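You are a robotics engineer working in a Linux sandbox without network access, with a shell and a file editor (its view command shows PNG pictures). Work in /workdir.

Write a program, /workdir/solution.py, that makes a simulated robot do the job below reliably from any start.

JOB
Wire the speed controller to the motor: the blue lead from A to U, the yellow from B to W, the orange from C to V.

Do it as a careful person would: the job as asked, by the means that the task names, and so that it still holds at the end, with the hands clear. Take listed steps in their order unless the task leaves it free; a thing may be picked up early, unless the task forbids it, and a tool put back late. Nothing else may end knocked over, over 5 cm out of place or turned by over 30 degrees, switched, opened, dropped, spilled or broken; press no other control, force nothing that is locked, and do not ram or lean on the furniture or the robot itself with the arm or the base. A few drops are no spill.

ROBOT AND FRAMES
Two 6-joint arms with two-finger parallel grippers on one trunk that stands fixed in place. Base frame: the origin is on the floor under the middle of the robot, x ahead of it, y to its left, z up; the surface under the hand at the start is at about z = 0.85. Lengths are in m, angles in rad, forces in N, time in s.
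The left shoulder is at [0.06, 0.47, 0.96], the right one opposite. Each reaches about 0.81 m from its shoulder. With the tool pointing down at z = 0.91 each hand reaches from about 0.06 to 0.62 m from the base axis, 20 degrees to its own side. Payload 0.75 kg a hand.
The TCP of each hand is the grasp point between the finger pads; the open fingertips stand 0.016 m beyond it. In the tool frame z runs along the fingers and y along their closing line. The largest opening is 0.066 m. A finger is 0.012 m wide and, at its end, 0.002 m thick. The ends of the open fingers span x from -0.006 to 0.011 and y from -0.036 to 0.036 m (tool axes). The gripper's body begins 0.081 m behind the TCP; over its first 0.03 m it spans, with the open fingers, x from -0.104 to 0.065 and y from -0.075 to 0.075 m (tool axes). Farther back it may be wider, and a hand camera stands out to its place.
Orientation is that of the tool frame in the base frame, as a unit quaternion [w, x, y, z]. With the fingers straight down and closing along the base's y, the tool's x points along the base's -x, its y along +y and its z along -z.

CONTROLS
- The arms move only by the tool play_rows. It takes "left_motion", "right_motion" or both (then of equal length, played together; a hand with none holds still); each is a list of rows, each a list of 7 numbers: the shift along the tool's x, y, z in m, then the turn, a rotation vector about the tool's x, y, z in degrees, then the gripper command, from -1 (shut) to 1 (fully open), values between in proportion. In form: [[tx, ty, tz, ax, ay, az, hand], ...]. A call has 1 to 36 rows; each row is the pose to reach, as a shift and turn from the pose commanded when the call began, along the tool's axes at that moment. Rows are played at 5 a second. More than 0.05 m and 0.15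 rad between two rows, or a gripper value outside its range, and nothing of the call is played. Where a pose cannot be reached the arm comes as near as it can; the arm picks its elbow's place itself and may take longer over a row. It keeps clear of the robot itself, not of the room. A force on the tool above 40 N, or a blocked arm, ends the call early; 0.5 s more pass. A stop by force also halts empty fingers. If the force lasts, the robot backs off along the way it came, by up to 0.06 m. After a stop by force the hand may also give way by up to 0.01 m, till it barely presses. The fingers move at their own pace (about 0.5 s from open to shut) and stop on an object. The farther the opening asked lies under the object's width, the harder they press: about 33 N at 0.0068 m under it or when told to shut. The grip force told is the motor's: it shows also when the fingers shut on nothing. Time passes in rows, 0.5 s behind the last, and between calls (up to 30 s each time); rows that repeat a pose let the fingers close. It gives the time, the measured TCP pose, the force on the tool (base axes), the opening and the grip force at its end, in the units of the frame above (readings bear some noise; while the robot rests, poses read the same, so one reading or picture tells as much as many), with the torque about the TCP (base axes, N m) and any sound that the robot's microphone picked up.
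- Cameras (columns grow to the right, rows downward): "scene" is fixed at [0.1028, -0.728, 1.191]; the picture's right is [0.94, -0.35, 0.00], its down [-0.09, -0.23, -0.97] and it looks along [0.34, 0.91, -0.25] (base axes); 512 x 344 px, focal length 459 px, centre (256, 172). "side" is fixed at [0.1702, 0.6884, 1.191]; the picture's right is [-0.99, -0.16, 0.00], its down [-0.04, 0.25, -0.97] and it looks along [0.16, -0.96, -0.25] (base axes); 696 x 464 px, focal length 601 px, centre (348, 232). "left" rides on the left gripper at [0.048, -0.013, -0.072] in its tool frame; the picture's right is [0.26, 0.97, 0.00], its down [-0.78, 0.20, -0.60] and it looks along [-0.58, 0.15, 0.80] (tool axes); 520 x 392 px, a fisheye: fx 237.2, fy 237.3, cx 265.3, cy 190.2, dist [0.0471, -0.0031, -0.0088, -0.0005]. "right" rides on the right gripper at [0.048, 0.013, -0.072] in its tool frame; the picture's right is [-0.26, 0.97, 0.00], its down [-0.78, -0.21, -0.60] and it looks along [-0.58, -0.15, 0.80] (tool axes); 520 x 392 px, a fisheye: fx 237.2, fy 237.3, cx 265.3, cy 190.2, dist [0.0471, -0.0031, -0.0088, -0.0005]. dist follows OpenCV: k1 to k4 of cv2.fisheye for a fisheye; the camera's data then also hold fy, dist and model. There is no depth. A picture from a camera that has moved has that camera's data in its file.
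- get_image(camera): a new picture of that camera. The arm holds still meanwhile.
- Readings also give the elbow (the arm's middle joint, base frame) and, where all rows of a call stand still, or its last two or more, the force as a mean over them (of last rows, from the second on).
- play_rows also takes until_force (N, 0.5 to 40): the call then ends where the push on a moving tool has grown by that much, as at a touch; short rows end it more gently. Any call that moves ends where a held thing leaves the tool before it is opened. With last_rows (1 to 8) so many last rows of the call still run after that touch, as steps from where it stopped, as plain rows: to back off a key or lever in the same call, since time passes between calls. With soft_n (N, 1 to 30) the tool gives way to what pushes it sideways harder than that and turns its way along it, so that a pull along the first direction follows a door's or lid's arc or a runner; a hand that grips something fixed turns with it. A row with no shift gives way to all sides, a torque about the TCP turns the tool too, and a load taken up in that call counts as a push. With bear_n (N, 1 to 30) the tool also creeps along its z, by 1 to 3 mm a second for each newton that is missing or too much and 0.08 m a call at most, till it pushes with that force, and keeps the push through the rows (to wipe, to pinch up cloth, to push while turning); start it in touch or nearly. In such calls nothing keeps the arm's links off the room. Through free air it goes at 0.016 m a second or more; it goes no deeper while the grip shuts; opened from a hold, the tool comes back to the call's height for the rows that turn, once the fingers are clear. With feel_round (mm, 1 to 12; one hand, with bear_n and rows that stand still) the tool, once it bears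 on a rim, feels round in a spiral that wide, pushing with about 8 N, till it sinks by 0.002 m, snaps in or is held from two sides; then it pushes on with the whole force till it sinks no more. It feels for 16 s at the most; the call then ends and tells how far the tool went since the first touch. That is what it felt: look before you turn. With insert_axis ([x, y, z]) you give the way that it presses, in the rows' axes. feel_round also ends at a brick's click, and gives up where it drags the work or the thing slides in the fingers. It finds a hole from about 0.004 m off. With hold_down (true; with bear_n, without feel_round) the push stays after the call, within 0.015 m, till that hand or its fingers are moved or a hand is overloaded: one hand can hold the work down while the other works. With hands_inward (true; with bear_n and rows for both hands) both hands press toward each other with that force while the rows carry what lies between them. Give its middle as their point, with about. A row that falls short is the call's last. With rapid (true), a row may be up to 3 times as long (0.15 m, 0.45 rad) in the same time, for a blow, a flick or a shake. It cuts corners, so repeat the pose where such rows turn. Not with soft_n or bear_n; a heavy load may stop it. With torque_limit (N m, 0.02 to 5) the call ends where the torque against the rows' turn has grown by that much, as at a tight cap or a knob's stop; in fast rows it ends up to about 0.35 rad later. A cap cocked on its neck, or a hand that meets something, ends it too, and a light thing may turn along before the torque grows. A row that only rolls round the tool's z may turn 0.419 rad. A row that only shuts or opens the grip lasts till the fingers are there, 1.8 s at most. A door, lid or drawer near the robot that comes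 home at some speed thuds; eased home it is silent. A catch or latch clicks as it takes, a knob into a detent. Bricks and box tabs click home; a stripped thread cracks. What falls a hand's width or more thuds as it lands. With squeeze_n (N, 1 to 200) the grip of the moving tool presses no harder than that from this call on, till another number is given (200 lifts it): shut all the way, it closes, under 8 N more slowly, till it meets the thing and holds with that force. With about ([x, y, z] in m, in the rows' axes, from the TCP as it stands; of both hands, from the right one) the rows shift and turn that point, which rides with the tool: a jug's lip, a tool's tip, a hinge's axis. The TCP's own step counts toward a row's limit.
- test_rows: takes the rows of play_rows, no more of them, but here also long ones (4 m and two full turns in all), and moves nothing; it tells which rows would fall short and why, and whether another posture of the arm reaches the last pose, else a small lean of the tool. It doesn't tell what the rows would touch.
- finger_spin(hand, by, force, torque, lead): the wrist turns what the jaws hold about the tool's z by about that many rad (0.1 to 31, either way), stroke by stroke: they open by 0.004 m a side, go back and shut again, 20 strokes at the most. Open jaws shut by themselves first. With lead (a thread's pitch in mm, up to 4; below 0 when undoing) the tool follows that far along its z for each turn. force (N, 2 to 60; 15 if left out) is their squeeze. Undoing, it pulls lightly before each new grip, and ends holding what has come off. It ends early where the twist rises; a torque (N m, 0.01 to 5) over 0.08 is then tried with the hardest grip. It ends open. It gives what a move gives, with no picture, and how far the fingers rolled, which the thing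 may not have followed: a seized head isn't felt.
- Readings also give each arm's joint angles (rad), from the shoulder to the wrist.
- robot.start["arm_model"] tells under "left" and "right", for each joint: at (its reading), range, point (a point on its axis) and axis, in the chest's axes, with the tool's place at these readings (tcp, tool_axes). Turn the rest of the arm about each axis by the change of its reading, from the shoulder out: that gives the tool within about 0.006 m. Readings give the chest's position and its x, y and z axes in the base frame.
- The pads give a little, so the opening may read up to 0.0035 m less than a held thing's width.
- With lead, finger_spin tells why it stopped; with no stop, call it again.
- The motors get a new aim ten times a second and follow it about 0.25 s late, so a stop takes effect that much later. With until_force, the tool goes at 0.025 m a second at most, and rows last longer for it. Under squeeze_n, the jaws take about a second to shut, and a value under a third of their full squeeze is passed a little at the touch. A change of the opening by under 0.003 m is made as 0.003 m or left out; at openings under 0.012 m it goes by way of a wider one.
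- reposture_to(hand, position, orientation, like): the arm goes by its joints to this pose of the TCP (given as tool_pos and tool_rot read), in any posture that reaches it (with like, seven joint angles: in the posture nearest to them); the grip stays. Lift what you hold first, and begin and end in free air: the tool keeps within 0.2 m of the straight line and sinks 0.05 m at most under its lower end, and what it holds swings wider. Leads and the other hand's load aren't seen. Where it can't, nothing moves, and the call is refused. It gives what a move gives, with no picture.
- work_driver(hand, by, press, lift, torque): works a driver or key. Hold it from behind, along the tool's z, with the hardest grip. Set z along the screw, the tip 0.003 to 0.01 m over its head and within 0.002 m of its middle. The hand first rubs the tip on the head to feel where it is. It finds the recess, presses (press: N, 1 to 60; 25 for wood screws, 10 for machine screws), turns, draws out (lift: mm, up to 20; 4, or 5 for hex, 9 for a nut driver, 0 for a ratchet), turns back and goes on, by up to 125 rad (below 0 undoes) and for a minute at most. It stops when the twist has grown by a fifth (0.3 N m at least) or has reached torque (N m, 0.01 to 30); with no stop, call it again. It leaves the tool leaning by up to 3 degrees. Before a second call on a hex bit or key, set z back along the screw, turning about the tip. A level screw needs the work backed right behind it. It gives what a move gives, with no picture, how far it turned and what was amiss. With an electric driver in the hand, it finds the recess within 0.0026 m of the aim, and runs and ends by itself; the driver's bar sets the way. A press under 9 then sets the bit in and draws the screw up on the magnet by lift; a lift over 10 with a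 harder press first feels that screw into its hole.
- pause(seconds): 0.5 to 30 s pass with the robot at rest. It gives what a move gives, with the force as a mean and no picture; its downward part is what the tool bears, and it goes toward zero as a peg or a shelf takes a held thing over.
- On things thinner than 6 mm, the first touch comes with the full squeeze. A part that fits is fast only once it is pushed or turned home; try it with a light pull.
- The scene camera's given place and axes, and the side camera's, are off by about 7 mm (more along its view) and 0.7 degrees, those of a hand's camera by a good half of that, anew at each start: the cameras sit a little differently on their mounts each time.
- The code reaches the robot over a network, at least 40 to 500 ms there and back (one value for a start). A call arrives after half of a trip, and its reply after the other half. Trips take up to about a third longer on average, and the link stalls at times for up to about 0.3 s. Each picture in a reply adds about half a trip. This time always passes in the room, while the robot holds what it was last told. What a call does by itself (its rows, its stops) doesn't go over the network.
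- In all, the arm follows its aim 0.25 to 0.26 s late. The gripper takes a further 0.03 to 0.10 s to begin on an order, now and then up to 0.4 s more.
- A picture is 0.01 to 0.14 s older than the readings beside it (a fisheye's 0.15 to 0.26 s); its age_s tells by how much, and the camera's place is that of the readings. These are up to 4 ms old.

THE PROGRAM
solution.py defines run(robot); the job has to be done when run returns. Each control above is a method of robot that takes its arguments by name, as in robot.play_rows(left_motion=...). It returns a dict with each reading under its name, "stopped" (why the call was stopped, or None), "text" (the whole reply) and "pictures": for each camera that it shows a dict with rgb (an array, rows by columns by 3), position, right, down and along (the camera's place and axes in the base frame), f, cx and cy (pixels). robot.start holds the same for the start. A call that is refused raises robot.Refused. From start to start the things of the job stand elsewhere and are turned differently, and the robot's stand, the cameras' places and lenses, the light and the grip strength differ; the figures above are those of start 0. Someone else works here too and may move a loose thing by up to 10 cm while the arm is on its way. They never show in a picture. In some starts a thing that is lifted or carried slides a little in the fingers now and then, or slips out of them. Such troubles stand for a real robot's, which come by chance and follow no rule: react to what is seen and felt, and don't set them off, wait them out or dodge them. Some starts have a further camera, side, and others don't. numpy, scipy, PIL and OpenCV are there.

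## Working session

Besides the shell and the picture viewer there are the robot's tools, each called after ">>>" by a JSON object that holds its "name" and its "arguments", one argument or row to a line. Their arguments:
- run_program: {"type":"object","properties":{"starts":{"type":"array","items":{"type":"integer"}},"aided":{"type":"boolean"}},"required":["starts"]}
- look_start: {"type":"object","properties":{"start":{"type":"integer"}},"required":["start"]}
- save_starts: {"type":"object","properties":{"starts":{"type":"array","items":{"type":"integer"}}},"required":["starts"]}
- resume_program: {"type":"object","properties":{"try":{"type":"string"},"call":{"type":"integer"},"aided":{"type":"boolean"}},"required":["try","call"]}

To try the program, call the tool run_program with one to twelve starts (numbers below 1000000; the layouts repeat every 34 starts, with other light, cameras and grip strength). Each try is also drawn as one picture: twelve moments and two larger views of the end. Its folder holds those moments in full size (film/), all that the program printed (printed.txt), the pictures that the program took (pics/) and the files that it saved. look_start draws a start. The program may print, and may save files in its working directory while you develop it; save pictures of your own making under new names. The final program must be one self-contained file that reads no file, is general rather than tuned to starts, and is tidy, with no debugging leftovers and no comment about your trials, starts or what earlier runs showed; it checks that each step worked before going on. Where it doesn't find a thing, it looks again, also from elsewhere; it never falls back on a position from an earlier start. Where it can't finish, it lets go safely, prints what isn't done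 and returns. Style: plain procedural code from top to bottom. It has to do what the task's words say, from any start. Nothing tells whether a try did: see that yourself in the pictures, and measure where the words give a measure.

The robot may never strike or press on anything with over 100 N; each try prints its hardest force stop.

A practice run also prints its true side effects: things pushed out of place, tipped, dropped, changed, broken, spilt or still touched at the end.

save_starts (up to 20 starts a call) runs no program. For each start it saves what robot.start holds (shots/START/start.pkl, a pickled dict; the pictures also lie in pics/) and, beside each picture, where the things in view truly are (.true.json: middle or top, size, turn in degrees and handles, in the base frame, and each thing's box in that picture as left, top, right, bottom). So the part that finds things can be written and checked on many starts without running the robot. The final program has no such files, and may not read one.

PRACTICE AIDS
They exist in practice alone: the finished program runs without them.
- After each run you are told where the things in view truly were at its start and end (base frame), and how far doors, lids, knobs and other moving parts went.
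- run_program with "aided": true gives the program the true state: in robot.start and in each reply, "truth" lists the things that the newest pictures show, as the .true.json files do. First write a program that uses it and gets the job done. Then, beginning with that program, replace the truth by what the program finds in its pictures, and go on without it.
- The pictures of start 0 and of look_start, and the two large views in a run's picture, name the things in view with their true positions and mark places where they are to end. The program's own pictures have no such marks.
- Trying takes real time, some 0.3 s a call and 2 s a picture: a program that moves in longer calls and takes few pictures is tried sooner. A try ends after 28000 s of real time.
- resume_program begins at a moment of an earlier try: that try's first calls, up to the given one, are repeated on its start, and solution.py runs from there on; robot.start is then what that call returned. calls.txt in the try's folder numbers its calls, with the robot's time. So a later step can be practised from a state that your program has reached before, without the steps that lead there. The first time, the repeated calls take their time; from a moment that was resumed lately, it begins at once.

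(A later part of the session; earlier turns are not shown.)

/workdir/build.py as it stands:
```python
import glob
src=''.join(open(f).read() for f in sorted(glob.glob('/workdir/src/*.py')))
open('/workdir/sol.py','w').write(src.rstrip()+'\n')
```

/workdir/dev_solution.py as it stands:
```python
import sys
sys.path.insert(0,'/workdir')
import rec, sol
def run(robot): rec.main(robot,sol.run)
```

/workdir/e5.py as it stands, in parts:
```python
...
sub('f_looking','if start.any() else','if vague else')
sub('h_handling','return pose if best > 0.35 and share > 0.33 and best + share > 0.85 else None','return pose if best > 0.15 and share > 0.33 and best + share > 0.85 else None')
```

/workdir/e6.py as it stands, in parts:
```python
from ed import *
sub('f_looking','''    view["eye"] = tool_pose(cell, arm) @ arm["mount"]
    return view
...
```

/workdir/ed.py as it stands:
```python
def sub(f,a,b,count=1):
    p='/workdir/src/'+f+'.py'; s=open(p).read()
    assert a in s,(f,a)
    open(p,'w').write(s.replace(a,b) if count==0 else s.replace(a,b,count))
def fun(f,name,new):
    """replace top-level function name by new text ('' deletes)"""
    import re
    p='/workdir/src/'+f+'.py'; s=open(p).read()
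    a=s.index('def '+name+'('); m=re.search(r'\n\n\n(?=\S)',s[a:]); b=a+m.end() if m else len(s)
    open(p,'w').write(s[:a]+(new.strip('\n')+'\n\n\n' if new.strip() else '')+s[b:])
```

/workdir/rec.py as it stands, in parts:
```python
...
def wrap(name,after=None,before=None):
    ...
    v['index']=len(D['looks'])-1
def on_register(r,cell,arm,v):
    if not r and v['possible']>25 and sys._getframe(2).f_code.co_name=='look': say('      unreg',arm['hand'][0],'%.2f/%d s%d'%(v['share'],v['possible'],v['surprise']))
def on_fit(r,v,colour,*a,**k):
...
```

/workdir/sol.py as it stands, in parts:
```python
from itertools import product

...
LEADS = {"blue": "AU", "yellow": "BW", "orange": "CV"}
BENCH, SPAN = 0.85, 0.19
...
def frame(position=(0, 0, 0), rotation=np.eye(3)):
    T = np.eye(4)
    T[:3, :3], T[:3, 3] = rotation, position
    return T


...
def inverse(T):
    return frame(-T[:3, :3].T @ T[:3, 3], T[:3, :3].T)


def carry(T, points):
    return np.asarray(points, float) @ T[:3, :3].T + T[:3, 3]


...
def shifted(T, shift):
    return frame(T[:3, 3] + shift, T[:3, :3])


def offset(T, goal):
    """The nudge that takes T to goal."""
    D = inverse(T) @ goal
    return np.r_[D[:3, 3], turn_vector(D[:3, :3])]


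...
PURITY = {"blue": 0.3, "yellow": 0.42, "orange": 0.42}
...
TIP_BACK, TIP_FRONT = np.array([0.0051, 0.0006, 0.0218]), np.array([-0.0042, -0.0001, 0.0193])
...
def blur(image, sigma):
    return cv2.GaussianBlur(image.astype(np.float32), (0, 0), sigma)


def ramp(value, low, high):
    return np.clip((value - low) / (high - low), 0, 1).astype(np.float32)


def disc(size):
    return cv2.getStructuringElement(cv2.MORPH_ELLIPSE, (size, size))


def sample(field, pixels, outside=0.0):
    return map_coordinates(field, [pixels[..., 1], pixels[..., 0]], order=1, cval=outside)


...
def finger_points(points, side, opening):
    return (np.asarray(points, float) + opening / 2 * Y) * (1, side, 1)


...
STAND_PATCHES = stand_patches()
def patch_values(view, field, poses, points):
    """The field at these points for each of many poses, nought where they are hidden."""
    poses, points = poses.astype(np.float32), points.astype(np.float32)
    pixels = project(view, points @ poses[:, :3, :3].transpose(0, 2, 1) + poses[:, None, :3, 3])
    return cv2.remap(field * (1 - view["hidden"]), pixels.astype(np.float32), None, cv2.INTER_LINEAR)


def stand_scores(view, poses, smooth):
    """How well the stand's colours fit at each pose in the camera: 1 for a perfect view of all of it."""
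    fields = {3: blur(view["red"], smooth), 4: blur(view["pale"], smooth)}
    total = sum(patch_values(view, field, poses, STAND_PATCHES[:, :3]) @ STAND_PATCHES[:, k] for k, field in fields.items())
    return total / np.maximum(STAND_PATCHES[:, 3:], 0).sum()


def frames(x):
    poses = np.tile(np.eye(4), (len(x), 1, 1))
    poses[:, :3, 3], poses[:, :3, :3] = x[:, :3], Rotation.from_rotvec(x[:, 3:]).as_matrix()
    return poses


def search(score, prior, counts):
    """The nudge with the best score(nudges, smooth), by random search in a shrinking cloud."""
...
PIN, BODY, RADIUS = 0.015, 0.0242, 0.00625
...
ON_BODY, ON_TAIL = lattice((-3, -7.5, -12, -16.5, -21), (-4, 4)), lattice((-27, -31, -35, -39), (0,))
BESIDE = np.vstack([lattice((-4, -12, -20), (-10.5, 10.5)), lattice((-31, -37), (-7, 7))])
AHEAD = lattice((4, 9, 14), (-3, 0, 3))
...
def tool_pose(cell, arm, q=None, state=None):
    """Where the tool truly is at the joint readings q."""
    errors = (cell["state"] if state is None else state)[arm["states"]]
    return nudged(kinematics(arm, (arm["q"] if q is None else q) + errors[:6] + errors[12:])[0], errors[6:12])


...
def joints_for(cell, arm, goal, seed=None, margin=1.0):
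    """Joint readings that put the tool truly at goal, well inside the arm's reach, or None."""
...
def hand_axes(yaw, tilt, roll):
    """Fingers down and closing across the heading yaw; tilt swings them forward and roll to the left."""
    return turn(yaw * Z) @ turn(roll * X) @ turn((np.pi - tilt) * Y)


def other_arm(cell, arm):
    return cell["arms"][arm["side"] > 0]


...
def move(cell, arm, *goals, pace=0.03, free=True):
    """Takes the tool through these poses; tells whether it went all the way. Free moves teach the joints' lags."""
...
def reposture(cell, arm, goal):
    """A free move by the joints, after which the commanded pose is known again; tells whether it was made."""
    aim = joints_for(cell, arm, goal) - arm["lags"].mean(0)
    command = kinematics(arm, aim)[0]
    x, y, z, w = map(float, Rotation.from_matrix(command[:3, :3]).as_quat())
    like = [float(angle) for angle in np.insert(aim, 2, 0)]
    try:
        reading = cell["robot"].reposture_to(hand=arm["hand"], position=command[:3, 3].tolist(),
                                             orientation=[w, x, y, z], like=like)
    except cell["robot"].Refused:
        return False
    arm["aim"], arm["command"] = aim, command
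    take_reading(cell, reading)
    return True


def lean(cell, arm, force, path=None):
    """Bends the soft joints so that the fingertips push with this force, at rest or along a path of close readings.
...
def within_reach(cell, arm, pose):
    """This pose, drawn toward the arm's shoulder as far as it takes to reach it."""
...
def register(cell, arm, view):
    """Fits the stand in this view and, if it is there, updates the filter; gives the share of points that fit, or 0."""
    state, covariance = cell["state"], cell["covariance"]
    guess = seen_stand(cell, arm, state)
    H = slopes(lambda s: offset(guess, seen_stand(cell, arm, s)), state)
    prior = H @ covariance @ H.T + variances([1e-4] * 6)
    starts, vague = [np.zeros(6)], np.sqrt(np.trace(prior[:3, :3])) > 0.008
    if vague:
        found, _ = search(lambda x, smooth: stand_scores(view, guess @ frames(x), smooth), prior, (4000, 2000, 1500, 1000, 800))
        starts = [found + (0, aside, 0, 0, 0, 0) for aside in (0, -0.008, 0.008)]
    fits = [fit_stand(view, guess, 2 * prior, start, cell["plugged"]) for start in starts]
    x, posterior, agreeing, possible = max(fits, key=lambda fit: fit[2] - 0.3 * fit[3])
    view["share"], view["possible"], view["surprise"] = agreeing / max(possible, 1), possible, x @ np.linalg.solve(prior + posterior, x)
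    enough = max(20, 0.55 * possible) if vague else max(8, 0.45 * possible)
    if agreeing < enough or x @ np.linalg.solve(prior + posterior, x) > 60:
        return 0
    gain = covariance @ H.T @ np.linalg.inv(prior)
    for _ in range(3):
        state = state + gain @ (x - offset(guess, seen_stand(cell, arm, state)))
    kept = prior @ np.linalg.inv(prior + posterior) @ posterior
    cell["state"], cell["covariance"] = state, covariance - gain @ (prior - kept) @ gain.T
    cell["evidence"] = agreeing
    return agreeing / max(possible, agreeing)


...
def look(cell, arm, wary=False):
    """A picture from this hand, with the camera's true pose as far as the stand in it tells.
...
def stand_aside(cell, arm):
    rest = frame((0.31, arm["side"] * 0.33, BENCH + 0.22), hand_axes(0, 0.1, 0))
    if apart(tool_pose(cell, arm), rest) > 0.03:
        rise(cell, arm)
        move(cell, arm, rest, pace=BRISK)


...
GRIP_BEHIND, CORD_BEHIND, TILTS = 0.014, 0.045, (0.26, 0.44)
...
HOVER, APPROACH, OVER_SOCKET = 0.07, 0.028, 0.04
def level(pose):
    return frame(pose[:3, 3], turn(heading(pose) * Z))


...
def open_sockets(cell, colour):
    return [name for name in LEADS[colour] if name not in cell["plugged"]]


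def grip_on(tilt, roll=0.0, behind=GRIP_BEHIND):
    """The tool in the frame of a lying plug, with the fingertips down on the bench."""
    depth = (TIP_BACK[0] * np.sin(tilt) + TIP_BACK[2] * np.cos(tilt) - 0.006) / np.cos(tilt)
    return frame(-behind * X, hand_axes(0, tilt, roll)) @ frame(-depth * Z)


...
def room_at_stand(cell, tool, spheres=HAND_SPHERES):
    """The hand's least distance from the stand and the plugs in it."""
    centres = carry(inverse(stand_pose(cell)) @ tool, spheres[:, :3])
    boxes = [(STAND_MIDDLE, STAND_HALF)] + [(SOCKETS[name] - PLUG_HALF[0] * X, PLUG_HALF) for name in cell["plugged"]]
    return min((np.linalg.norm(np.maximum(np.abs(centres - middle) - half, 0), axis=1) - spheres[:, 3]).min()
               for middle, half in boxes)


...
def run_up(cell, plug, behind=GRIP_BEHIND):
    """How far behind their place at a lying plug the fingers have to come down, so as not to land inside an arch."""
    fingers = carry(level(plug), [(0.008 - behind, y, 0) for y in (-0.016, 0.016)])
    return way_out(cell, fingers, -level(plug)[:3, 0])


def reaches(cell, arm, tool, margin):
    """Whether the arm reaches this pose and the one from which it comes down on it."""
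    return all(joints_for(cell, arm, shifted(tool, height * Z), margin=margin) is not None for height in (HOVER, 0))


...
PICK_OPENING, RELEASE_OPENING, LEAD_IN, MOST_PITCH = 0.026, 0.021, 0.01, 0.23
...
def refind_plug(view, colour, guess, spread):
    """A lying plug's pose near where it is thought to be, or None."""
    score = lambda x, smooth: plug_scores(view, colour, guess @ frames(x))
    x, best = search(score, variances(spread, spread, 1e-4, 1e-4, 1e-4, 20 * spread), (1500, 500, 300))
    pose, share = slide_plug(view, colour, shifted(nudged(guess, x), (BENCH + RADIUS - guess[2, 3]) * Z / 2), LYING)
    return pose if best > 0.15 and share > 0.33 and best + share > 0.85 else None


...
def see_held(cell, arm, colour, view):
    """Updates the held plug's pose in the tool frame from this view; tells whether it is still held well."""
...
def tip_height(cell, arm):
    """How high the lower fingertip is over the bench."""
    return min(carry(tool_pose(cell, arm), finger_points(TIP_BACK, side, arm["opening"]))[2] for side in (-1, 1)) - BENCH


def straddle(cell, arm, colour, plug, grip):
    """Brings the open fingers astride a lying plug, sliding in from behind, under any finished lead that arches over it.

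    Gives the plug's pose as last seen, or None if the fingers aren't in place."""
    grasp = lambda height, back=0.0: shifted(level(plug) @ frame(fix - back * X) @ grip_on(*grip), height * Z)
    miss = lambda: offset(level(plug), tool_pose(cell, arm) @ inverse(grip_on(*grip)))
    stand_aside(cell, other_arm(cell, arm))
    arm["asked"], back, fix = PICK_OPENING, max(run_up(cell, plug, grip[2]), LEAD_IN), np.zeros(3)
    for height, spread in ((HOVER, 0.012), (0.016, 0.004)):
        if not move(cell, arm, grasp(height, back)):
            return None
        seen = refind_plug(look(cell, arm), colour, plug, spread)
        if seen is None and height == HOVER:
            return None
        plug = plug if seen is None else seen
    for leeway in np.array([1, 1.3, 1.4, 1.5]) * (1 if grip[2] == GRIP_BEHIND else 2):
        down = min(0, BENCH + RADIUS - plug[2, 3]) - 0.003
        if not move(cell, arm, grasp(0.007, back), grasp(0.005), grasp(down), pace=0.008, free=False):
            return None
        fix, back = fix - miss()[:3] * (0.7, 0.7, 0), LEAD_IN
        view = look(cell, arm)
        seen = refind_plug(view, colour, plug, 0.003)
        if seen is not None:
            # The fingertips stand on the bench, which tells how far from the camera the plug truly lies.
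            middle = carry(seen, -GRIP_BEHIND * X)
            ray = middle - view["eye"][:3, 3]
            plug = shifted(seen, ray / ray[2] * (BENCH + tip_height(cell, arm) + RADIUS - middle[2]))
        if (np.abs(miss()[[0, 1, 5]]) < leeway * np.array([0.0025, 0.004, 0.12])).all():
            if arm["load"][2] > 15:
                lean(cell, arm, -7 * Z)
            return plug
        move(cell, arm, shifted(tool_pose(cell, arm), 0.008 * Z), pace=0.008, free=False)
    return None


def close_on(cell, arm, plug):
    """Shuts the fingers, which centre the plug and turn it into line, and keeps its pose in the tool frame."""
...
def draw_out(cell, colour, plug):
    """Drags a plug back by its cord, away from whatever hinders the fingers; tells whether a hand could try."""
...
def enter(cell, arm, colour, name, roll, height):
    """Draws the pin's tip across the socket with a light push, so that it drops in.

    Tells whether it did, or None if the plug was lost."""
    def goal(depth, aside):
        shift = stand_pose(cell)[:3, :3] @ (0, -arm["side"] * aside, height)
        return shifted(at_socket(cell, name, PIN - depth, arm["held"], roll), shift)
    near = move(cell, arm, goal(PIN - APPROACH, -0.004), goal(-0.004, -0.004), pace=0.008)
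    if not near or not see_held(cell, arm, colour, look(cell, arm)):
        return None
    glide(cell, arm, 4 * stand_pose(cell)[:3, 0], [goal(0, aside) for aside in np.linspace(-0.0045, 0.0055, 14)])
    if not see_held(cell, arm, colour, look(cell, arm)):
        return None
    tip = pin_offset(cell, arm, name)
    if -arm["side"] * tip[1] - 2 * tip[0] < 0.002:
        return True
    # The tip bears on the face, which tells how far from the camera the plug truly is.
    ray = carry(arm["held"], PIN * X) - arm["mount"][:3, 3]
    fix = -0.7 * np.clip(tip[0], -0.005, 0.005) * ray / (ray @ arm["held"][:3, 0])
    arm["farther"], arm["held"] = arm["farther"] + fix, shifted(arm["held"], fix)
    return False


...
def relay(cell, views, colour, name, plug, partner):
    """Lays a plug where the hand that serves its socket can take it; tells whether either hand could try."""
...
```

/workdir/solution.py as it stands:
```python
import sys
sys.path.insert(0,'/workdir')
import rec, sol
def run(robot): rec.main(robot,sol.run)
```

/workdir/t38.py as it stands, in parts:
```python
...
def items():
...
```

View /workdir/v/a.png

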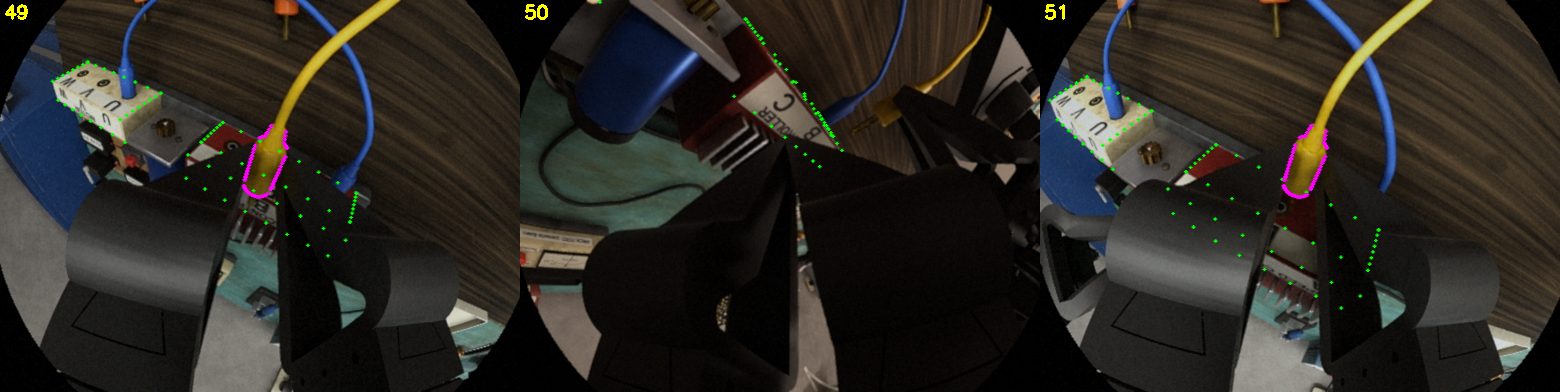

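```bash
cd /workdir && rm -rf src_v10 && cp -r src src_v10 && cat > /tmp/e.py <<'E'
from ed import *
sub('a_geometry','from itertools import product','''"""Plugs three leads into the sockets of a motor test stand.

The hand cameras find the stand and the plugs by their colours and outlines, and the stand in each picture tells where
that hand truly is. Lead by lead, a plug is taken by its body, moved first if its socket's hand can't reach it, and
pushed in till it snaps, while the other hand holds the stand down. A fresh look follows every step.
"""
from itertools import product''')
sub('f_looking','''    view["share"], view["possible"], view["surprise"] = agreeing / max(possible, 1), possible, x @ np.linalg.solve(prior + posterior, x)
''','''    view["stand gone"] = agreeing < 0.25 * possible
''')
fun('h_handling','straddle','''
def straddle(cell, arm, colour, plug, grip):
    """Brings the open fingers astride a lying plug, sliding in from behind, under any lead that arches over it.

    Gives the plug's pose as last seen, or None if the fingers aren't in place."""
    grasp = lambda height, back=0.0: shifted(level(plug) @ frame(fix - back * X) @ grip_on(*grip), height * Z)
    miss = lambda: offset(level(plug), tool_pose(cell, arm) @ inverse(grip_on(*grip)))
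    stand_aside(cell, other_arm(cell, arm))
    arm["asked"], back, fix = PICK_OPENING, max(run_up(cell, plug, grip[2]), LEAD_IN), np.zeros(3)
    for height, spread in ((HOVER, 0.012), (0.016, 0.004)):
        if not move(cell, arm, grasp(height, back)):
            return None
        seen = refind_plug(look(cell, arm), colour, plug, spread)
        if seen is None and height == HOVER:
            return None
        plug = plug if seen is None else seen
    allowed = np.array([0.0025, 0.004, 0.12]) * (1 if grip[2] == GRIP_BEHIND else 2)
    for leeway, height in ((1, 0.007), (1.3, 0.011), (1.4, 0.012), (1.5, 0.012)):
        down = min(0, BENCH + RADIUS - plug[2, 3]) - 0.003
        if not move(cell, arm, grasp(height, back), grasp(0.75 * height), grasp(down), pace=0.008, free=False):
            return None
        fix, back = fix - miss()[:3] * (0.7, 0.7, 0), LEAD_IN
        view = look(cell, arm)
        seen = refind_plug(view, colour, plug, 0.003)
        if seen is not None:
            # The fingertips stand on the bench, which tells how far from the camera the plug truly lies.
            middle = carry(seen, -GRIP_BEHIND * X)
            ray = middle - view["eye"][:3, 3]
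            plug = shifted(seen, ray / ray[2] * (BENCH + tip_height(cell, arm) + RADIUS - middle[2]))
        if (np.abs(miss()[[0, 1, 5]]) < leeway * allowed).all():
            if arm["load"][2] > 15:
                lean(cell, arm, -7 * Z)
            return plug
        move(cell, arm, shifted(tool_pose(cell, arm), 0.012 * Z), pace=0.008, free=False)
    return None
''')
sub('h_handling','''    near = move(cell, arm, goal(PIN - APPROACH, -0.004), goal(-0.004, -0.004), pace=0.008)
    if not near or not see_held(cell, arm, colour, look(cell, arm)):
        return None
''','''    if not move(cell, arm, goal(PIN - APPROACH, -0.004), goal(-0.004, -0.004), pace=0.008):
        return None
    view = look(cell, arm)
    if view["stand gone"] or not see_held(cell, arm, colour, view):
        return None
''')
sub('h_handling','Tells whether it did, or None if the plug was lost.','Tells whether it did, or None if the plug or the stand was lost.')
sub('e_arms','''    aim = joints_for(cell, arm, goal) - arm["lags"].mean(0)
''','''    q = joints_for(cell, arm, goal)
    if q is None:
        return False
    aim = q - arm["lags"].mean(0)
''')
E
PYTHONPATH=. python3 /tmp/e.py && python3 build.py && python3 - <<'E'
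s=open('/workdir/rec.py').read()
s=s.replace("""def on_register(r,cell,arm,v):
""","""def on_fit_stand(r,v,*a): v['share'],v['possible'],v['surprise']=r[2]/max(r[3],1),r[3],0
wrap('fit_stand',on_fit_stand)
def on_register(r,cell,arm,v):
""",1)
open('/workdir/rec.py','w').write(s)
E
python3 -m pyflakes sol.py 2>&1 | head; awk 'length>120' sol.py | wc -l; awk 'length>125{print FILENAME": "FNR": "length}' src/*.py; python3 - <<'E'
import ast,re,collections
s=open('/workdir/sol.py').read(); t=ast.parse(s)
used=collections.Counter(n.id for n in ast.walk(t) if isinstance(n,ast.Name) and isinstance(n.ctx,ast.Load))
for n in t.body:
    names=[n.name] if isinstance(n,ast.FunctionDef) else [m.id for m in ast.walk(n) if isinstance(m,ast.Name) and isinstance(m.ctx,ast.Store)]
    for a in names:
        if not used[a]: print('unused',a)
for f in t.body:
    if isinstance(f,ast.FunctionDef):
        L={n.id for n in ast.walk(f) if isinstance(n,ast.Name) and isinstance(n.ctx,ast.Load)}
        S={n.id for n in ast.walk(f) if isinstance(n,ast.Name) and isinstance(n.ctx,ast.Store)}|{a.arg for a in f.args.args}
        if S-L-{'_'}: print(f.name,S-L)
print(collections.Counter(re.findall(r'\["([a-z_ ]+)"\]',s)).most_common()[::-1][:25])
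E
```

```text
python3.13: No module named pyflakes
17
src/b_pictures.py: 65: 127
src/d_plugs.py: 33: 135
src/d_plugs.py: 70: 129
src/f_looking.py: 41: 128
src/g_planning.py: 85: 129
src/i_wiring.py: 137: 131
unused run
[('text', 1), ('rest', 1), ('axes', 1), ('axis', 1), ('point', 1), ('tool_axes', 1), ('tcp', 1), ('chest axes', 1), ('chest position', 1), ('arm_model', 1), ('rgb', 1), ('fy', 1), ('dist', 1), ('position', 1), ('along', 1), ('down', 1), ('right', 1), ('stand gone', 2), ('stopped', 2), ('pictures', 2), ('at', 2), ('pale', 2), ('cy', 2), ('cx', 2), ('checked', 3)]
```

```bash
cd /workdir && awk 'length>120{print FILENAME":"FNR": "$0}' src/*.py
```

```text
src/b_pictures.py:64:         view[colour] = np.maximum(bare, 0.85 * np.minimum(others, cv2.morphologyEx(maps[colour], cv2.MORPH_CLOSE, disc(23))))
src/b_pictures.py:65:     view["pale"] = ramp(rgb.min(2), 0.2, 0.36) * ramp(rgb[..., 0] - rgb[..., 2], -0.12, -0.04) * ramp(-saturation, -0.62, -0.5)
src/c_stand.py:49:     total = sum(patch_values(view, field, poses, STAND_PATCHES[:, :3]) @ STAND_PATCHES[:, k] for k, field in fields.items())
src/c_stand.py:79:     pattern = np.select([radius < 0.0022, radius < 0.0032, radius < 0.0041, radius < 0.0062], [0.05, 0.85, 0.1, 0.45], 1.0)
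src/d_plugs.py:33:     return rows[(sample(contrast, inside) > 0.02 + PURITY[colour] * sample(brightness, inside)) | (sample(view[colour], inside) > 0.5)]
src/d_plugs.py:46:     """As fit_plug, but a poor fit is also tried from further back and ahead, as the sides fit anywhere along the plug."""
src/d_plugs.py:70:     body, tail, beside, ahead = (patch_values(view, view[colour], poses, points) for points in (ON_BODY, ON_TAIL, BESIDE, AHEAD))
src/e_arms.py:120:     return q + J[:3].T @ np.linalg.solve(J[:3] @ J[:3].T + 0.005 * np.eye(3), reading[arm["hand"] + "_tool_pos"] - T[:3, 3])
src/f_looking.py:17:         if best[0] < 0.75 and reposture(cell, arm, frame((0.38, arm["side"] * across, BENCH + 0.28), hand_axes(0, tilt, 0))):
src/f_looking.py:41:         found, _ = search(lambda x, smooth: stand_scores(view, guess @ frames(x), smooth), prior, (4000, 2000, 1500, 1000, 800))
src/f_looking.py:94:     """Takes the tool straight up to this height over the bench, if it is lower; so high, no cord stays on the fingers."""
src/f_looking.py:97:         move(cell, arm, within_reach(cell, arm, shifted(tool, (BENCH + height - tool[2, 3]) * Z)), pace=0.025, free=False)
src/g_planning.py:85:         if room_at_stand(cell, tool) > 0.002 and reaches(cell, arm, tool, 0.7) and reaches(cell, arm, shifted(tool, start), 0.5):
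src/h_handling.py:36:     return min(carry(tool_pose(cell, arm), finger_points(TIP_BACK, side, arm["opening"]))[2] for side in (-1, 1)) - BENCH
src/h_handling.py:93:         move(cell, arm, *[within_reach(cell, arm, shifted(arm["lifted_at"], height * Z)) for height in heights], pace=0.015)
src/i_wiring.py:137:         if relay(cell, views, colour, name, ends[name], partner(name)) or name not in ready and draw_out(cell, colour, ends[name]):
src/i_wiring.py:154:         unfinished = [colour for colour, names in LEADS.items() if open_sockets(cell, colour) or set(names) & set(sticking)]
```

```bash
cd /workdir && cat > /tmp/e.py <<'E'
from ed import *
sub('b_pictures','''        view[colour] = np.maximum(bare, 0.85 * np.minimum(others, cv2.morphologyEx(maps[colour], cv2.MORPH_CLOSE, disc(23))))
    view["pale"] = ramp(rgb.min(2), 0.2, 0.36) * ramp(rgb[..., 0] - rgb[..., 2], -0.12, -0.04) * ramp(-saturation, -0.62, -0.5)
''','''        bridged = cv2.morphologyEx(maps[colour], cv2.MORPH_CLOSE, disc(23))
        view[colour] = np.maximum(bare, 0.85 * np.minimum(others, bridged))
    warm = ramp(rgb[..., 0] - rgb[..., 2], -0.12, -0.04)
    view["pale"] = ramp(rgb.min(2), 0.2, 0.36) * warm * ramp(-saturation, -0.62, -0.5)
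''')
sub('c_stand','''    fields = {3: blur(view["red"], smooth), 4: blur(view["pale"], smooth)}
    total = sum(patch_values(view, field, poses, STAND_PATCHES[:, :3]) @ STAND_PATCHES[:, k] for k, field in fields.items())
    return total / np.maximum(STAND_PATCHES[:, 3:], 0).sum()
''','''    red, pale = (patch_values(view, blur(view[name], smooth), poses, STAND_PATCHES[:, :3]) for name in ("red", "pale"))
    return (red @ STAND_PATCHES[:, 3] + pale @ STAND_PATCHES[:, 4]) / np.maximum(STAND_PATCHES[:, 3:], 0).sum()
''')
sub('c_stand','''np.select([radius < 0.0022, radius < 0.0032, radius < 0.0041, radius < 0.0062], [0.05, 0.85, 0.1, 0.45], 1.0)''','''np.select([radius < ring for ring in (0.0022, 0.0032, 0.0041, 0.0062)], [0.05, 0.85, 0.1, 0.45], 1.0)''')
sub('d_plugs','''    return rows[(sample(contrast, inside) > 0.02 + PURITY[colour] * sample(brightness, inside)) | (sample(view[colour], inside) > 0.5)]
''','''    pure = sample(contrast, inside) > 0.02 + PURITY[colour] * sample(brightness, inside)
    return rows[pure | (sample(view[colour], inside) > 0.5)]
''')
sub('d_plugs','As fit_plug, but a poor fit is also tried from further back and ahead, as the sides fit anywhere along the plug.','As fit_plug, but a poor fit is also tried from further back and ahead, as the sides fit anywhere along it.')
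sub('d_plugs','''poses, points) for points in (ON_BODY, ON_TAIL, BESIDE, AHEAD))''','''poses, points)
                                 for points in (ON_BODY, ON_TAIL, BESIDE, AHEAD))''')
sub('e_arms','''    return q + J[:3].T @ np.linalg.solve(J[:3] @ J[:3].T + 0.005 * np.eye(3), reading[arm["hand"] + "_tool_pos"] - T[:3, 3])
''','''    error = reading[arm["hand"] + "_tool_pos"] - T[:3, 3]
    return q + J[:3].T @ np.linalg.solve(J[:3] @ J[:3].T + 0.005 * np.eye(3), error)
''')
sub('f_looking','''        if best[0] < 0.75 and reposture(cell, arm, frame((0.38, arm["side"] * across, BENCH + 0.28), hand_axes(0, tilt, 0))):
''','''        facing_wall = frame((0.38, arm["side"] * across, BENCH + 0.28), hand_axes(0, tilt, 0))
        if best[0] < 0.75 and reposture(cell, arm, facing_wall):
''')
sub('f_looking','''        found, _ = search(lambda x, smooth: stand_scores(view, guess @ frames(x), smooth), prior, (4000, 2000, 1500, 1000, 800))
''','''        score = lambda x, smooth: stand_scores(view, guess @ frames(x), smooth)
        found, _ = search(score, prior, (4000, 2000, 1500, 1000, 800))
''')
sub('f_looking','Takes the tool straight up to this height over the bench, if it is lower; so high, no cord stays on the fingers.','Takes the tool straight up to this height over the bench, where no cord stays on the fingers.')
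sub('f_looking','''        move(cell, arm, within_reach(cell, arm, shifted(tool, (BENCH + height - tool[2, 3]) * Z)), pace=0.025, free=False)
''','''        above = shifted(tool, (BENCH + height - tool[2, 3]) * Z)
        move(cell, arm, within_reach(cell, arm, above), pace=0.025, free=False)
''')
sub('g_planning','''        if room_at_stand(cell, tool) > 0.002 and reaches(cell, arm, tool, 0.7) and reaches(cell, arm, shifted(tool, start), 0.5):
''','''        has_room = room_at_stand(cell, tool) > 0.002
        if has_room and reaches(cell, arm, tool, 0.7) and reaches(cell, arm, shifted(tool, start), 0.5):
''')
sub('h_handling','''    return min(carry(tool_pose(cell, arm), finger_points(TIP_BACK, side, arm["opening"]))[2] for side in (-1, 1)) - BENCH
''','''    tips = [finger_points(TIP_BACK, side, arm["opening"]) for side in (-1, 1)]
    return carry(tool_pose(cell, arm), tips)[:, 2].min() - BENCH
''')
sub('h_handling','''        move(cell, arm, *[within_reach(cell, arm, shifted(arm["lifted_at"], height * Z)) for height in heights], pace=0.015)
''','''        way = [within_reach(cell, arm, shifted(arm["lifted_at"], height * Z)) for height in heights]
        move(cell, arm, *way, pace=0.015)
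''')
sub('i_wiring','''        if relay(cell, views, colour, name, ends[name], partner(name)) or name not in ready and draw_out(cell, colour, ends[name]):
            return True
''','''        if relay(cell, views, colour, name, ends[name], partner(name)):
            return True
        if name not in ready and draw_out(cell, colour, ends[name]):
            return True
''')
sub('i_wiring','''        unfinished = [colour for colour, names in LEADS.items() if open_sockets(cell, colour) or set(names) & set(sticking)]
''','''        unfinished = [colour for colour in LEADS if open_sockets(cell, colour) or set(LEADS[colour]) & set(sticking)]
''')
E
PYTHONPATH=. python3 /tmp/e.py && python3 build.py && awk 'length>120{print FILENAME":"FNR": "$0}' src/*.py; python3 -c "import sol" && cmp solution.py dev_solution.py && echo wrapper
```

```text
wrapper
```

>>> {"name": "run_program", "arguments": {
  "starts": [42,59,83,1003,2017,3031,4049,5075],
  "aided": true
}}

```text
start 42: the program ran to its end; ended at 708 s after 371 calls; force stops 0; side effects: none; picture: runs/026_start42/film.png
truly, at the start (base frame, m): yellow lead middle [0.389, 0.275, 0.853]; yellow plug middle [0.475, 0.31, 0.856], turned -99.0 degrees; yellow plug middle [0.459, 0.216, 0.856], turned -99.0 degrees; orange lead middle [0.307, 0.118, 0.853]; orange plug middle [0.38, 0.174, 0.856], turned -84.0 degrees; orange plug middle [0.39, 0.078, 0.856], turned -84.0 degrees; blue lead middle [0.299, -0.091, 0.853]; blue plug middle [0.389, -0.071, 0.856], turned -109.0 degrees; blue plug middle [0.358, -0.162, 0.856], turned -109.0 degrees; motor test stand middle [0.477, 0.008, 0.883], turned -91.0 degrees; receiver switch middle [0.563, -0.046, 0.873], slid to 0.0 (shut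 0.0, open 0.01); servo test board middle [0.595, -0.09, 0.872], turned -84.0 degrees; servo arm middle [0.627, -0.132, 0.899], turned to -0.0 degrees (shut -50.0, open 50.0); cover screw middle [0.549, 0.388, 0.854], turned 3.0 degrees; cover screw middle [0.561, 0.388, 0.854], turned 3.0 degrees; cover screw middle [0.573, 0.389, 0.854], turned 3.0 degrees
truly, at the end (base frame, m): yellow lead middle [0.383, -0.008, 0.876]; yellow plug middle [0.437, 0.094, 0.882], turned -90.0 degrees; yellow plug middle [0.433, -0.113, 0.882], turned -92.0 degrees; orange lead middle [0.36, -0.008, 0.877]; orange plug middle [0.435, 0.059, 0.882], turned -91.0 degrees; orange plug middle [0.434, -0.077, 0.882], turned -91.0 degrees; blue lead middle [0.371, 0.045, 0.87]; blue plug middle [0.438, 0.131, 0.882], turned -91.0 degrees; blue plug middle [0.435, -0.041, 0.882], turned -91.0 degrees; cover screw middle [0.549, 0.388, 0.854], turned 3.0 degrees; cover screw middle [0.561, 0.388, 0.854], turned 3.0 degrees; cover screw middle [0.573, 0.389, 0.854], turned 3.0 degrees; spares tray middle [0.59, 0.415, 0.857], turned -87.0 degrees; new battery lead middle [0.598, 0.432, 0.854]; new charge port middle [0.637, 0.387, 0.86], turned -87.0 degrees; new board plug middle [0.629, 0.421, 0.855], turned -90.0 degrees
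truly, parts that move: receiver switch slides from 0 (shut) to 10 (open) mm: 0 at the start, 0 to 0 on the way, 0 at the end; servo arm turns from -50 (shut) to 50 (open) degrees: -0 at the start, -0 to -0 on the way, -0 at the end; tester button slides from 0 (shut) to 3 (open) mm: -0 at the start, -0 to -0 on the way, -0 at the end
All three leads are plugged in.

start 59: the program ran to its end; ended at 1001 s after 508 calls; force stops 0; side effects: none; picture: runs/026_start59/film.png
truly, at the start (base frame, m): yellow lead middle [0.334, 0.207, 0.853]; yellow plug middle [0.392, 0.279, 0.856], turned -71.0 degrees; yellow plug middle [0.425, 0.189, 0.856], turned -70.0 degrees; orange lead middle [0.348, 0.04, 0.853]; orange plug middle [0.407, 0.11, 0.856], turned -72.0 degrees; orange plug middle [0.437, 0.02, 0.856], turned -70.0 degrees; blue lead middle [0.346, -0.033, 0.854]; blue plug middle [0.439, -0.037, 0.856], turned -124.0 degrees; blue plug middle [0.385, -0.117, 0.856], turned -124.0 degrees; motor test stand middle [0.535, 0.048, 0.883], turned -89.0 degrees; receiver switch middle [0.613, 0.004, 0.873], slid to 0.0 (shut 0.0, open 0.01); servo test board middle [0.645, -0.04, 0.872], turned -84.0 degrees; spares tray middle [0.64, 0.465, 0.857], turned -87.0 degrees; servo arm middle [0.677, -0.082, 0.899], turned to -0.0 degrees (shut -50.0, open 50.0)
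truly, at the end (base frame, m): yellow lead middle [0.455, 0.023, 0.877]; yellow plug middle [0.494, 0.13, 0.882], turned -86.0 degrees; yellow plug middle [0.505, -0.077, 0.882], turned -88.0 degrees; orange lead middle [0.447, 0.042, 0.869]; orange plug middle [0.504, -0.041, 0.882], turned -87.0 degrees; orange plug middle [0.496, 0.095, 0.882], turned -86.0 degrees; blue lead middle [0.434, 0.08, 0.866]; blue plug middle [0.492, 0.167, 0.882], turned -87.0 degrees; blue plug middle [0.501, -0.005, 0.882], turned -87.0 degrees; motor test stand middle [0.541, 0.047, 0.883], turned -87.0 degrees; spares tray middle [0.64, 0.465, 0.857], turned -87.0 degrees
truly, parts that move: receiver switch slides from 0 (shut) to 10 (open) mm: 0 at the start, 0 to 0 on the way, 0 at the end; servo arm turns from -50 (shut) to 50 (open) degrees: -0 at the start, -0 to -0 on the way, -0 at the end; tester button slides from 0 (shut) to 3 (open) mm: -0 at the start, -0 to -0 on the way, -0 at the end
All three leads are plugged in.

start 83: the program ran to its end; ended at 700 s after 368 calls; force stops 0; side effects: none; picture: runs/026_start83/film.png
truly, at the start (base frame, m): yellow lead middle [0.289, 0.19, 0.854]; yellow plug middle [0.364, 0.244, 0.856], turned -84.0 degrees; yellow plug middle [0.372, 0.148, 0.856], turned -87.0 degrees; orange lead middle [0.313, 0.163, 0.853]; orange plug middle [0.39, 0.214, 0.856], turned -88.0 degrees; orange plug middle [0.393, 0.118, 0.856], turned -89.0 degrees; blue lead middle [0.3, -0.009, 0.853]; blue plug middle [0.386, 0.025, 0.856], turned -99.0 degrees; blue plug middle [0.37, -0.069, 0.856], turned -99.0 degrees; motor test stand middle [0.484, 0.13, 0.883], turned -90.0 degrees; receiver switch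 middle [0.563, 0.054, 0.873], slid to 0.0 (shut 0.0, open 0.01)
truly, at the end (base frame, m): yellow lead middle [0.389, 0.113, 0.878]; yellow plug middle [0.442, 0.216, 0.882], turned -89.0 degrees; yellow plug middle [0.44, 0.008, 0.882], turned -91.0 degrees; orange lead middle [0.367, 0.115, 0.879]; orange plug middle [0.442, 0.18, 0.882], turned -90.0 degrees; orange plug middle [0.441, 0.044, 0.882], turned -90.0 degrees; blue lead middle [0.377, 0.167, 0.871]; blue plug middle [0.442, 0.252, 0.882], turned -90.0 degrees; blue plug middle [0.442, 0.08, 0.882], turned -91.0 degrees; motor test stand middle [0.484, 0.13, 0.883], turned -90.0 degrees; spares tray middle [0.59, 0.515, 0.857], turned -87.0 degrees; receiver switch middle [0.563, 0.054, 0.873], slid to 0.0 (shut 0.0, open 0.01); new battery plug middle [0.626, 0.548, 0.856], turned -90.0 degrees
truly, parts that move: receiver switch slides from 0 (shut) to 10 (open) mm: 0 at the start, 0 to 0 on the way, 0 at the end; servo arm turns from -50 (shut) to 50 (open) degrees: -0 at the start, -0 to -0 on the way, -0 at the end; tester button slides from 0 (shut) to 3 (open) mm: -0 at the start, -0 to -0 on the way, -0 at the end
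All three leads are plugged in.

start 1003: the program ran to its end; ended at 733 s after 368 calls; force stops 0; side effects: none; picture: runs/026_start1003/film.png
truly, at the start (base frame, m): yellow lead middle [0.319, 0.14, 0.853]; yellow plug middle [0.4, 0.184, 0.856], turned -93.0 degrees; yellow plug middle [0.395, 0.088, 0.856], turned -93.0 degrees; orange lead middle [0.288, 0.02, 0.853]; orange plug middle [0.376, 0.048, 0.856], turned -104.0 degrees; orange plug middle [0.352, -0.045, 0.856], turned -104.0 degrees; blue lead middle [0.293, -0.168, 0.853]; blue plug middle [0.379, -0.135, 0.856], turned -100.0 degrees; blue plug middle [0.362, -0.229, 0.856], turned -100.0 degrees; motor test stand middle [0.486, -0.02, 0.883], turned -88.0 degrees; receiver switch middle [0.563, -0.096, 0.873], slid to 0.0 (shut 0.0, open 0.01); servo test board middle [0.595, -0.14, 0.872], turned -84.0 degrees; servo arm middle [0.627, -0.182, 0.899], turned to -0.0 degrees (shut -50.0, open 50.0)
truly, at the end (base frame, m): yellow lead middle [0.392, -0.042, 0.876]; yellow plug middle [0.439, 0.064, 0.882], turned -87.0 degrees; yellow plug middle [0.449, -0.143, 0.882], turned -89.0 degrees; orange lead middle [0.37, -0.043, 0.876]; orange plug middle [0.442, 0.028, 0.882], turned -88.0 degrees; orange plug middle [0.447, -0.108, 0.882], turned -88.0 degrees; blue lead middle [0.377, 0.009, 0.869]; blue plug middle [0.439, 0.1, 0.882], turned -88.0 degrees; blue plug middle [0.446, -0.072, 0.882], turned -88.0 degrees; spares tray middle [0.59, 0.365, 0.857], turned -87.0 degrees; servo arm middle [0.627, -0.182, 0.899], turned to -0.0 degrees (shut -50.0, open 50.0); new battery plug middle [0.626, 0.398, 0.856], turned -90.0 degrees; new charge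 port middle [0.637, 0.337, 0.86], turned -87.0 degrees; receiver switch middle [0.563, -0.096, 0.873], slid to 0.0 (shut 0.0, open 0.01); servo test board middle [0.595, -0.14, 0.872], turned -84.0 degrees; motor test stand middle [0.486, -0.02, 0.883], turned -88.0 degrees
truly, parts that move: receiver switch slides from 0 (shut) to 10 (open) mm: 0 at the start, 0 to 0 on the way, 0 at the end; servo arm turns from -50 (shut) to 50 (open) degrees: -0 at the start, -0 to -0 on the way, -0 at the end; tester button slides from 0 (shut) to 3 (open) mm: -0 at the start, -0 to -0 on the way, -0 at the end
All three leads are plugged in.

start 2017: the program ran to its end; ended at 1071 s after 470 calls; force stops 0; side effects: none; picture: runs/026_start2017/film.png
truly, at the start (base frame, m): yellow lead middle [0.257, 0.176, 0.853]; yellow plug middle [0.326, 0.238, 0.856], turned -80.0 degrees; yellow plug middle [0.343, 0.143, 0.856], turned -80.0 degrees; orange lead middle [0.257, 0.038, 0.853]; orange plug middle [0.348, 0.056, 0.856], turned -110.0 degrees; orange plug middle [0.315, -0.034, 0.856], turned -110.0 degrees; blue lead middle [0.197, -0.131, 0.852]; blue plug middle [0.272, -0.077, 0.856], turned -85.0 degrees; blue plug middle [0.279, -0.173, 0.856], turned -85.0 degrees; motor test stand middle [0.432, 0.008, 0.883], turned -92.0 degrees; receiver switch middle [0.513, -0.046, 0.873], slid to 0.0 (shut 0.0, open 0.01); cover screw middle [0.488, 0.387, 0.854], turned 3.0 degrees; cover screw middle [0.499, 0.388, 0.854], turned 3.0 degrees; servo test board middle [0.545, -0.09, 0.872], turned -84.0 degrees; cover screw middle [0.511, 0.388, 0.854], turned 3.0 degrees; servo arm middle [0.577, -0.132, 0.899], turned to -0.0 degrees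 (shut -50.0, open 50.0)
truly, at the end (base frame, m): yellow lead middle [0.337, -0.006, 0.876]; yellow plug middle [0.394, 0.095, 0.882], turned -92.0 degrees; yellow plug middle [0.386, -0.112, 0.882], turned -93.0 degrees; orange lead middle [0.316, -0.005, 0.875]; orange plug middle [0.393, 0.06, 0.882], turned -92.0 degrees; orange plug middle [0.387, -0.076, 0.882], turned -92.0 degrees; blue lead middle [0.327, 0.047, 0.868]; blue plug middle [0.396, 0.131, 0.882], turned -92.0 degrees; blue plug middle [0.389, -0.04, 0.882], turned -93.0 degrees; cover screw middle [0.488, 0.387, 0.854], turned 3.0 degrees; cover screw middle [0.499, 0.388, 0.854], turned 3.0 degrees; cover screw middle [0.511, 0.388, 0.854], turned 3.0 degrees; cover screw middle [0.523, 0.389, 0.854], turned 3.0 degrees; spares tray middle [0.54, 0.415, 0.857], turned -87.0 degrees; new battery lead middle [0.548, 0.432, 0.854]; new charge port middle [0.587, 0.387, 0.86], turned -87.0 degrees
truly, parts that move: receiver switch slides from 0 (shut) to 10 (open) mm: 0 at the start, 0 to 0 on the way, 0 at the end; servo arm turns from -50 (shut) to 50 (open) degrees: -0 at the start, -0 to -0 on the way, -0 at the end; tester button slides from 0 (shut) to 3 (open) mm: -0 at the start, -0 to -0 on the way, -0 at the end
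All three leads are plugged in.

start 3031: the program ran to its end; ended at 646 s after 311 calls; force stops 0; side effects: none; picture: runs/026_start3031/film.png
truly, at the start (base frame, m): yellow lead middle [0.468, 0.265, 0.853]; yellow plug middle [0.519, 0.342, 0.856], turned -65.0 degrees; yellow plug middle [0.559, 0.255, 0.856], turned -65.0 degrees; orange lead middle [0.345, 0.047, 0.853]; orange plug middle [0.404, 0.118, 0.856], turned -71.0 degrees; orange plug middle [0.435, 0.027, 0.856], turned -71.0 degrees; blue lead middle [0.285, -0.072, 0.852]; blue plug middle [0.363, -0.022, 0.856], turned -89.0 degrees; blue plug middle [0.365, -0.118, 0.856], turned -89.0 degrees; motor test stand middle [0.533, 0.055, 0.883], turned -93.0 degrees; receiver switch middle [0.613, 0.004, 0.873], slid to 0.0 (shut 0.0, open 0.01); spares tray middle [0.64, 0.465, 0.857], turned -87.0 degrees; servo test board middle [0.645, -0.04, 0.872], turned -84.0 degrees; servo arm middle [0.677, -0.082, 0.899], turned to -0.0 degrees (shut -50.0, open 50.0)
truly, at the end (base frame, m): yellow lead middle [0.438, 0.043, 0.877]; yellow plug middle [0.496, 0.143, 0.882], turned -92.0 degrees; yellow plug middle [0.484, -0.064, 0.882], turned -94.0 degrees; orange lead middle [0.416, 0.043, 0.876]; orange plug middle [0.494, 0.107, 0.882], turned -93.0 degrees; orange plug middle [0.486, -0.028, 0.882], turned -93.0 degrees; blue lead middle [0.427, 0.097, 0.871]; blue plug middle [0.498, 0.179, 0.882], turned -93.0 degrees; blue plug middle [0.488, 0.008, 0.882], turned -93.0 degrees; motor test stand middle [0.533, 0.055, 0.883], turned -93.0 degrees; spares tray middle [0.64, 0.465, 0.857], turned -87.0 degrees; new charge port middle [0.687, 0.437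, 0.86], turned -87.0 degrees
truly, parts that move: receiver switch slides from 0 (shut) to 10 (open) mm: 0 at the start, 0 to 0 on the way, 0 at the end; servo arm turns from -50 (shut) to 50 (open) degrees: -0 at the start, -0 to -0 on the way, -0 at the end; tester button slides from 0 (shut) to 3 (open) mm: -0 at the start, -0 to -0 on the way, -0 at the end
All three leads are plugged in.

start 4049: the program ran to its end; ended at 663 s after 301 calls; force stops 0; side effects: none; picture: runs/026_start4049/film.png
truly, at the start (base frame, m): yellow lead middle [0.299, 0.135, 0.853]; yellow plug middle [0.364, 0.2, 0.856], turned -77.0 degrees; yellow plug middle [0.386, 0.106, 0.856], turned -77.0 degrees; orange lead middle [0.288, -0.063, 0.853]; orange plug middle [0.329, 0.02, 0.856], turned -58.0 degrees; orange plug middle [0.38, -0.062, 0.856], turned -58.0 degrees; blue lead middle [0.32, -0.156, 0.853]; blue plug middle [0.401, -0.112, 0.856], turned -93.0 degrees; blue plug middle [0.396, -0.208, 0.856], turned -93.0 degrees; motor test stand middle [0.478, 0.019, 0.883], turned -89.0 degrees; receiver switch middle [0.563, -0.096, 0.873], slid to 0.0 (shut 0.0, open 0.01); servo test board middle [0.595, -0.14, 0.872], turned -84.0 degrees; servo arm middle [0.627, -0.182, 0.899], turned to -0.0 degrees (shut -50.0, open 50.0); cover screw middle [0.549, 0.338, 0.854], turned 3.0 degrees
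truly, at the end (base frame, m): yellow lead middle [0.384, -0.001, 0.876]; yellow plug middle [0.434, 0.103, 0.882], turned -88.0 degrees; yellow plug middle [0.439, -0.104, 0.882], turned -89.0 degrees; orange lead middle [0.362, -0.001, 0.876]; orange plug middle [0.434, 0.068, 0.882], turned -89.0 degrees; orange plug middle [0.437, -0.068, 0.882], turned -89.0 degrees; blue lead middle [0.37, 0.052, 0.87]; blue plug middle [0.434, 0.14, 0.882], turned -88.0 degrees; blue plug middle [0.437, -0.032, 0.882], turned -89.0 degrees; spares tray middle [0.59, 0.365, 0.857], turned -87.0 degrees; new battery lead middle [0.598, 0.382, 0.854]; motor test stand middle [0.478, 0.019, 0.883], turned -89.0 degrees; servo arm middle [0.627, -0.182, 0.899], turned to -0.0 degrees (shut -50.0, open 50.0); new battery plug middle [0.626, 0.398, 0.856], turned -90.0 degrees; new charge port middle [0.637, 0.337, 0.86], turned -87.0 degrees; receiver switch middle [0.563, -0.096, 0.873], slid to 0.0 (shut 0.0, open 0.01)
truly, parts that move: receiver switch slides from 0 (shut) to 10 (open) mm: 0 at the start, 0 to 0 on the way, 0 at the end; servo arm turns from -50 (shut) to 50 (open) degrees: -0 at the start, -0 to -0 on the way, -0 at the end; tester button slides from 0 (shut) to 3 (open) mm: -0 at the start, -0 to -0 on the way, -0 at the end
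All three leads are plugged in.

start 5075: the program ran to its end; ended at 676 s after 304 calls; force stops 0; side effects: none; picture: runs/026_start5075/film.png
truly, at the start (base frame, m): yellow lead middle [0.304, 0.218, 0.853]; yellow plug middle [0.395, 0.235, 0.856], turned -111.0 degrees; yellow plug middle [0.36, 0.145, 0.856], turned -111.0 degrees; orange lead middle [0.306, 0.057, 0.853]; orange plug middle [0.395, 0.082, 0.856], turned -106.0 degrees; orange plug middle [0.369, -0.011, 0.856], turned -106.0 degrees; blue lead middle [0.306, -0.113, 0.853]; blue plug middle [0.379, -0.055, 0.856], turned -83.0 degrees; blue plug middle [0.391, -0.151, 0.856], turned -83.0 degrees; motor test stand middle [0.478, 0.034, 0.883], turned -89.0 degrees; receiver switch middle [0.563, -0.046, 0.873], slid to 0.0 (shut 0.0, open 0.01); servo test board middle [0.595, -0.09, 0.872], turned -84.0 degrees; servo arm middle [0.627, -0.132, 0.899], turned to -0.0 degrees (shut -50.0, open 50.0)
truly, at the end (base frame, m): yellow lead middle [0.384, 0.016, 0.877]; yellow plug middle [0.435, 0.119, 0.882], turned -89.0 degrees; yellow plug middle [0.437, -0.088, 0.882], turned -90.0 degrees; orange lead middle [0.362, 0.015, 0.877]; orange plug middle [0.436, 0.084, 0.882], turned -90.0 degrees; orange plug middle [0.437, -0.052, 0.882], turned -90.0 degrees; blue lead middle [0.371, 0.068, 0.868]; blue plug middle [0.435, 0.156, 0.882], turned -89.0 degrees; blue plug middle [0.437, -0.016, 0.882], turned -90.0 degrees; spares tray middle [0.59, 0.415, 0.857], turned -87.0 degrees; motor test stand middle [0.478, 0.034, 0.883], turned -89.0 degrees; new charge port middle [0.637, 0.387, 0.86], turned -87.0 degrees; new battery plug middle [0.626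, 0.448, 0.856], turned -90.0 degrees; servo arm middle [0.627, -0.132, 0.899], turned to -0.0 degrees (shut -50.0, open 50.0); servo test board middle [0.595, -0.09, 0.872], turned -84.0 degrees; receiver switch middle [0.563, -0.046, 0.873], slid to 0.0 (shut 0.0, open 0.01)
truly, parts that move: receiver switch slides from 0 (shut) to 10 (open) mm: 0 at the start, 0 to 0 on the way, 0 at the end; servo arm turns from -50 (shut) to 50 (open) degrees: -0 at the start, -0 to -0 on the way, -0 at the end; tester button slides from 0 (shut) to 3 (open) mm: -0 at the start, -0 to -0 on the way, -0 at the end
All three leads are plugged in.
```

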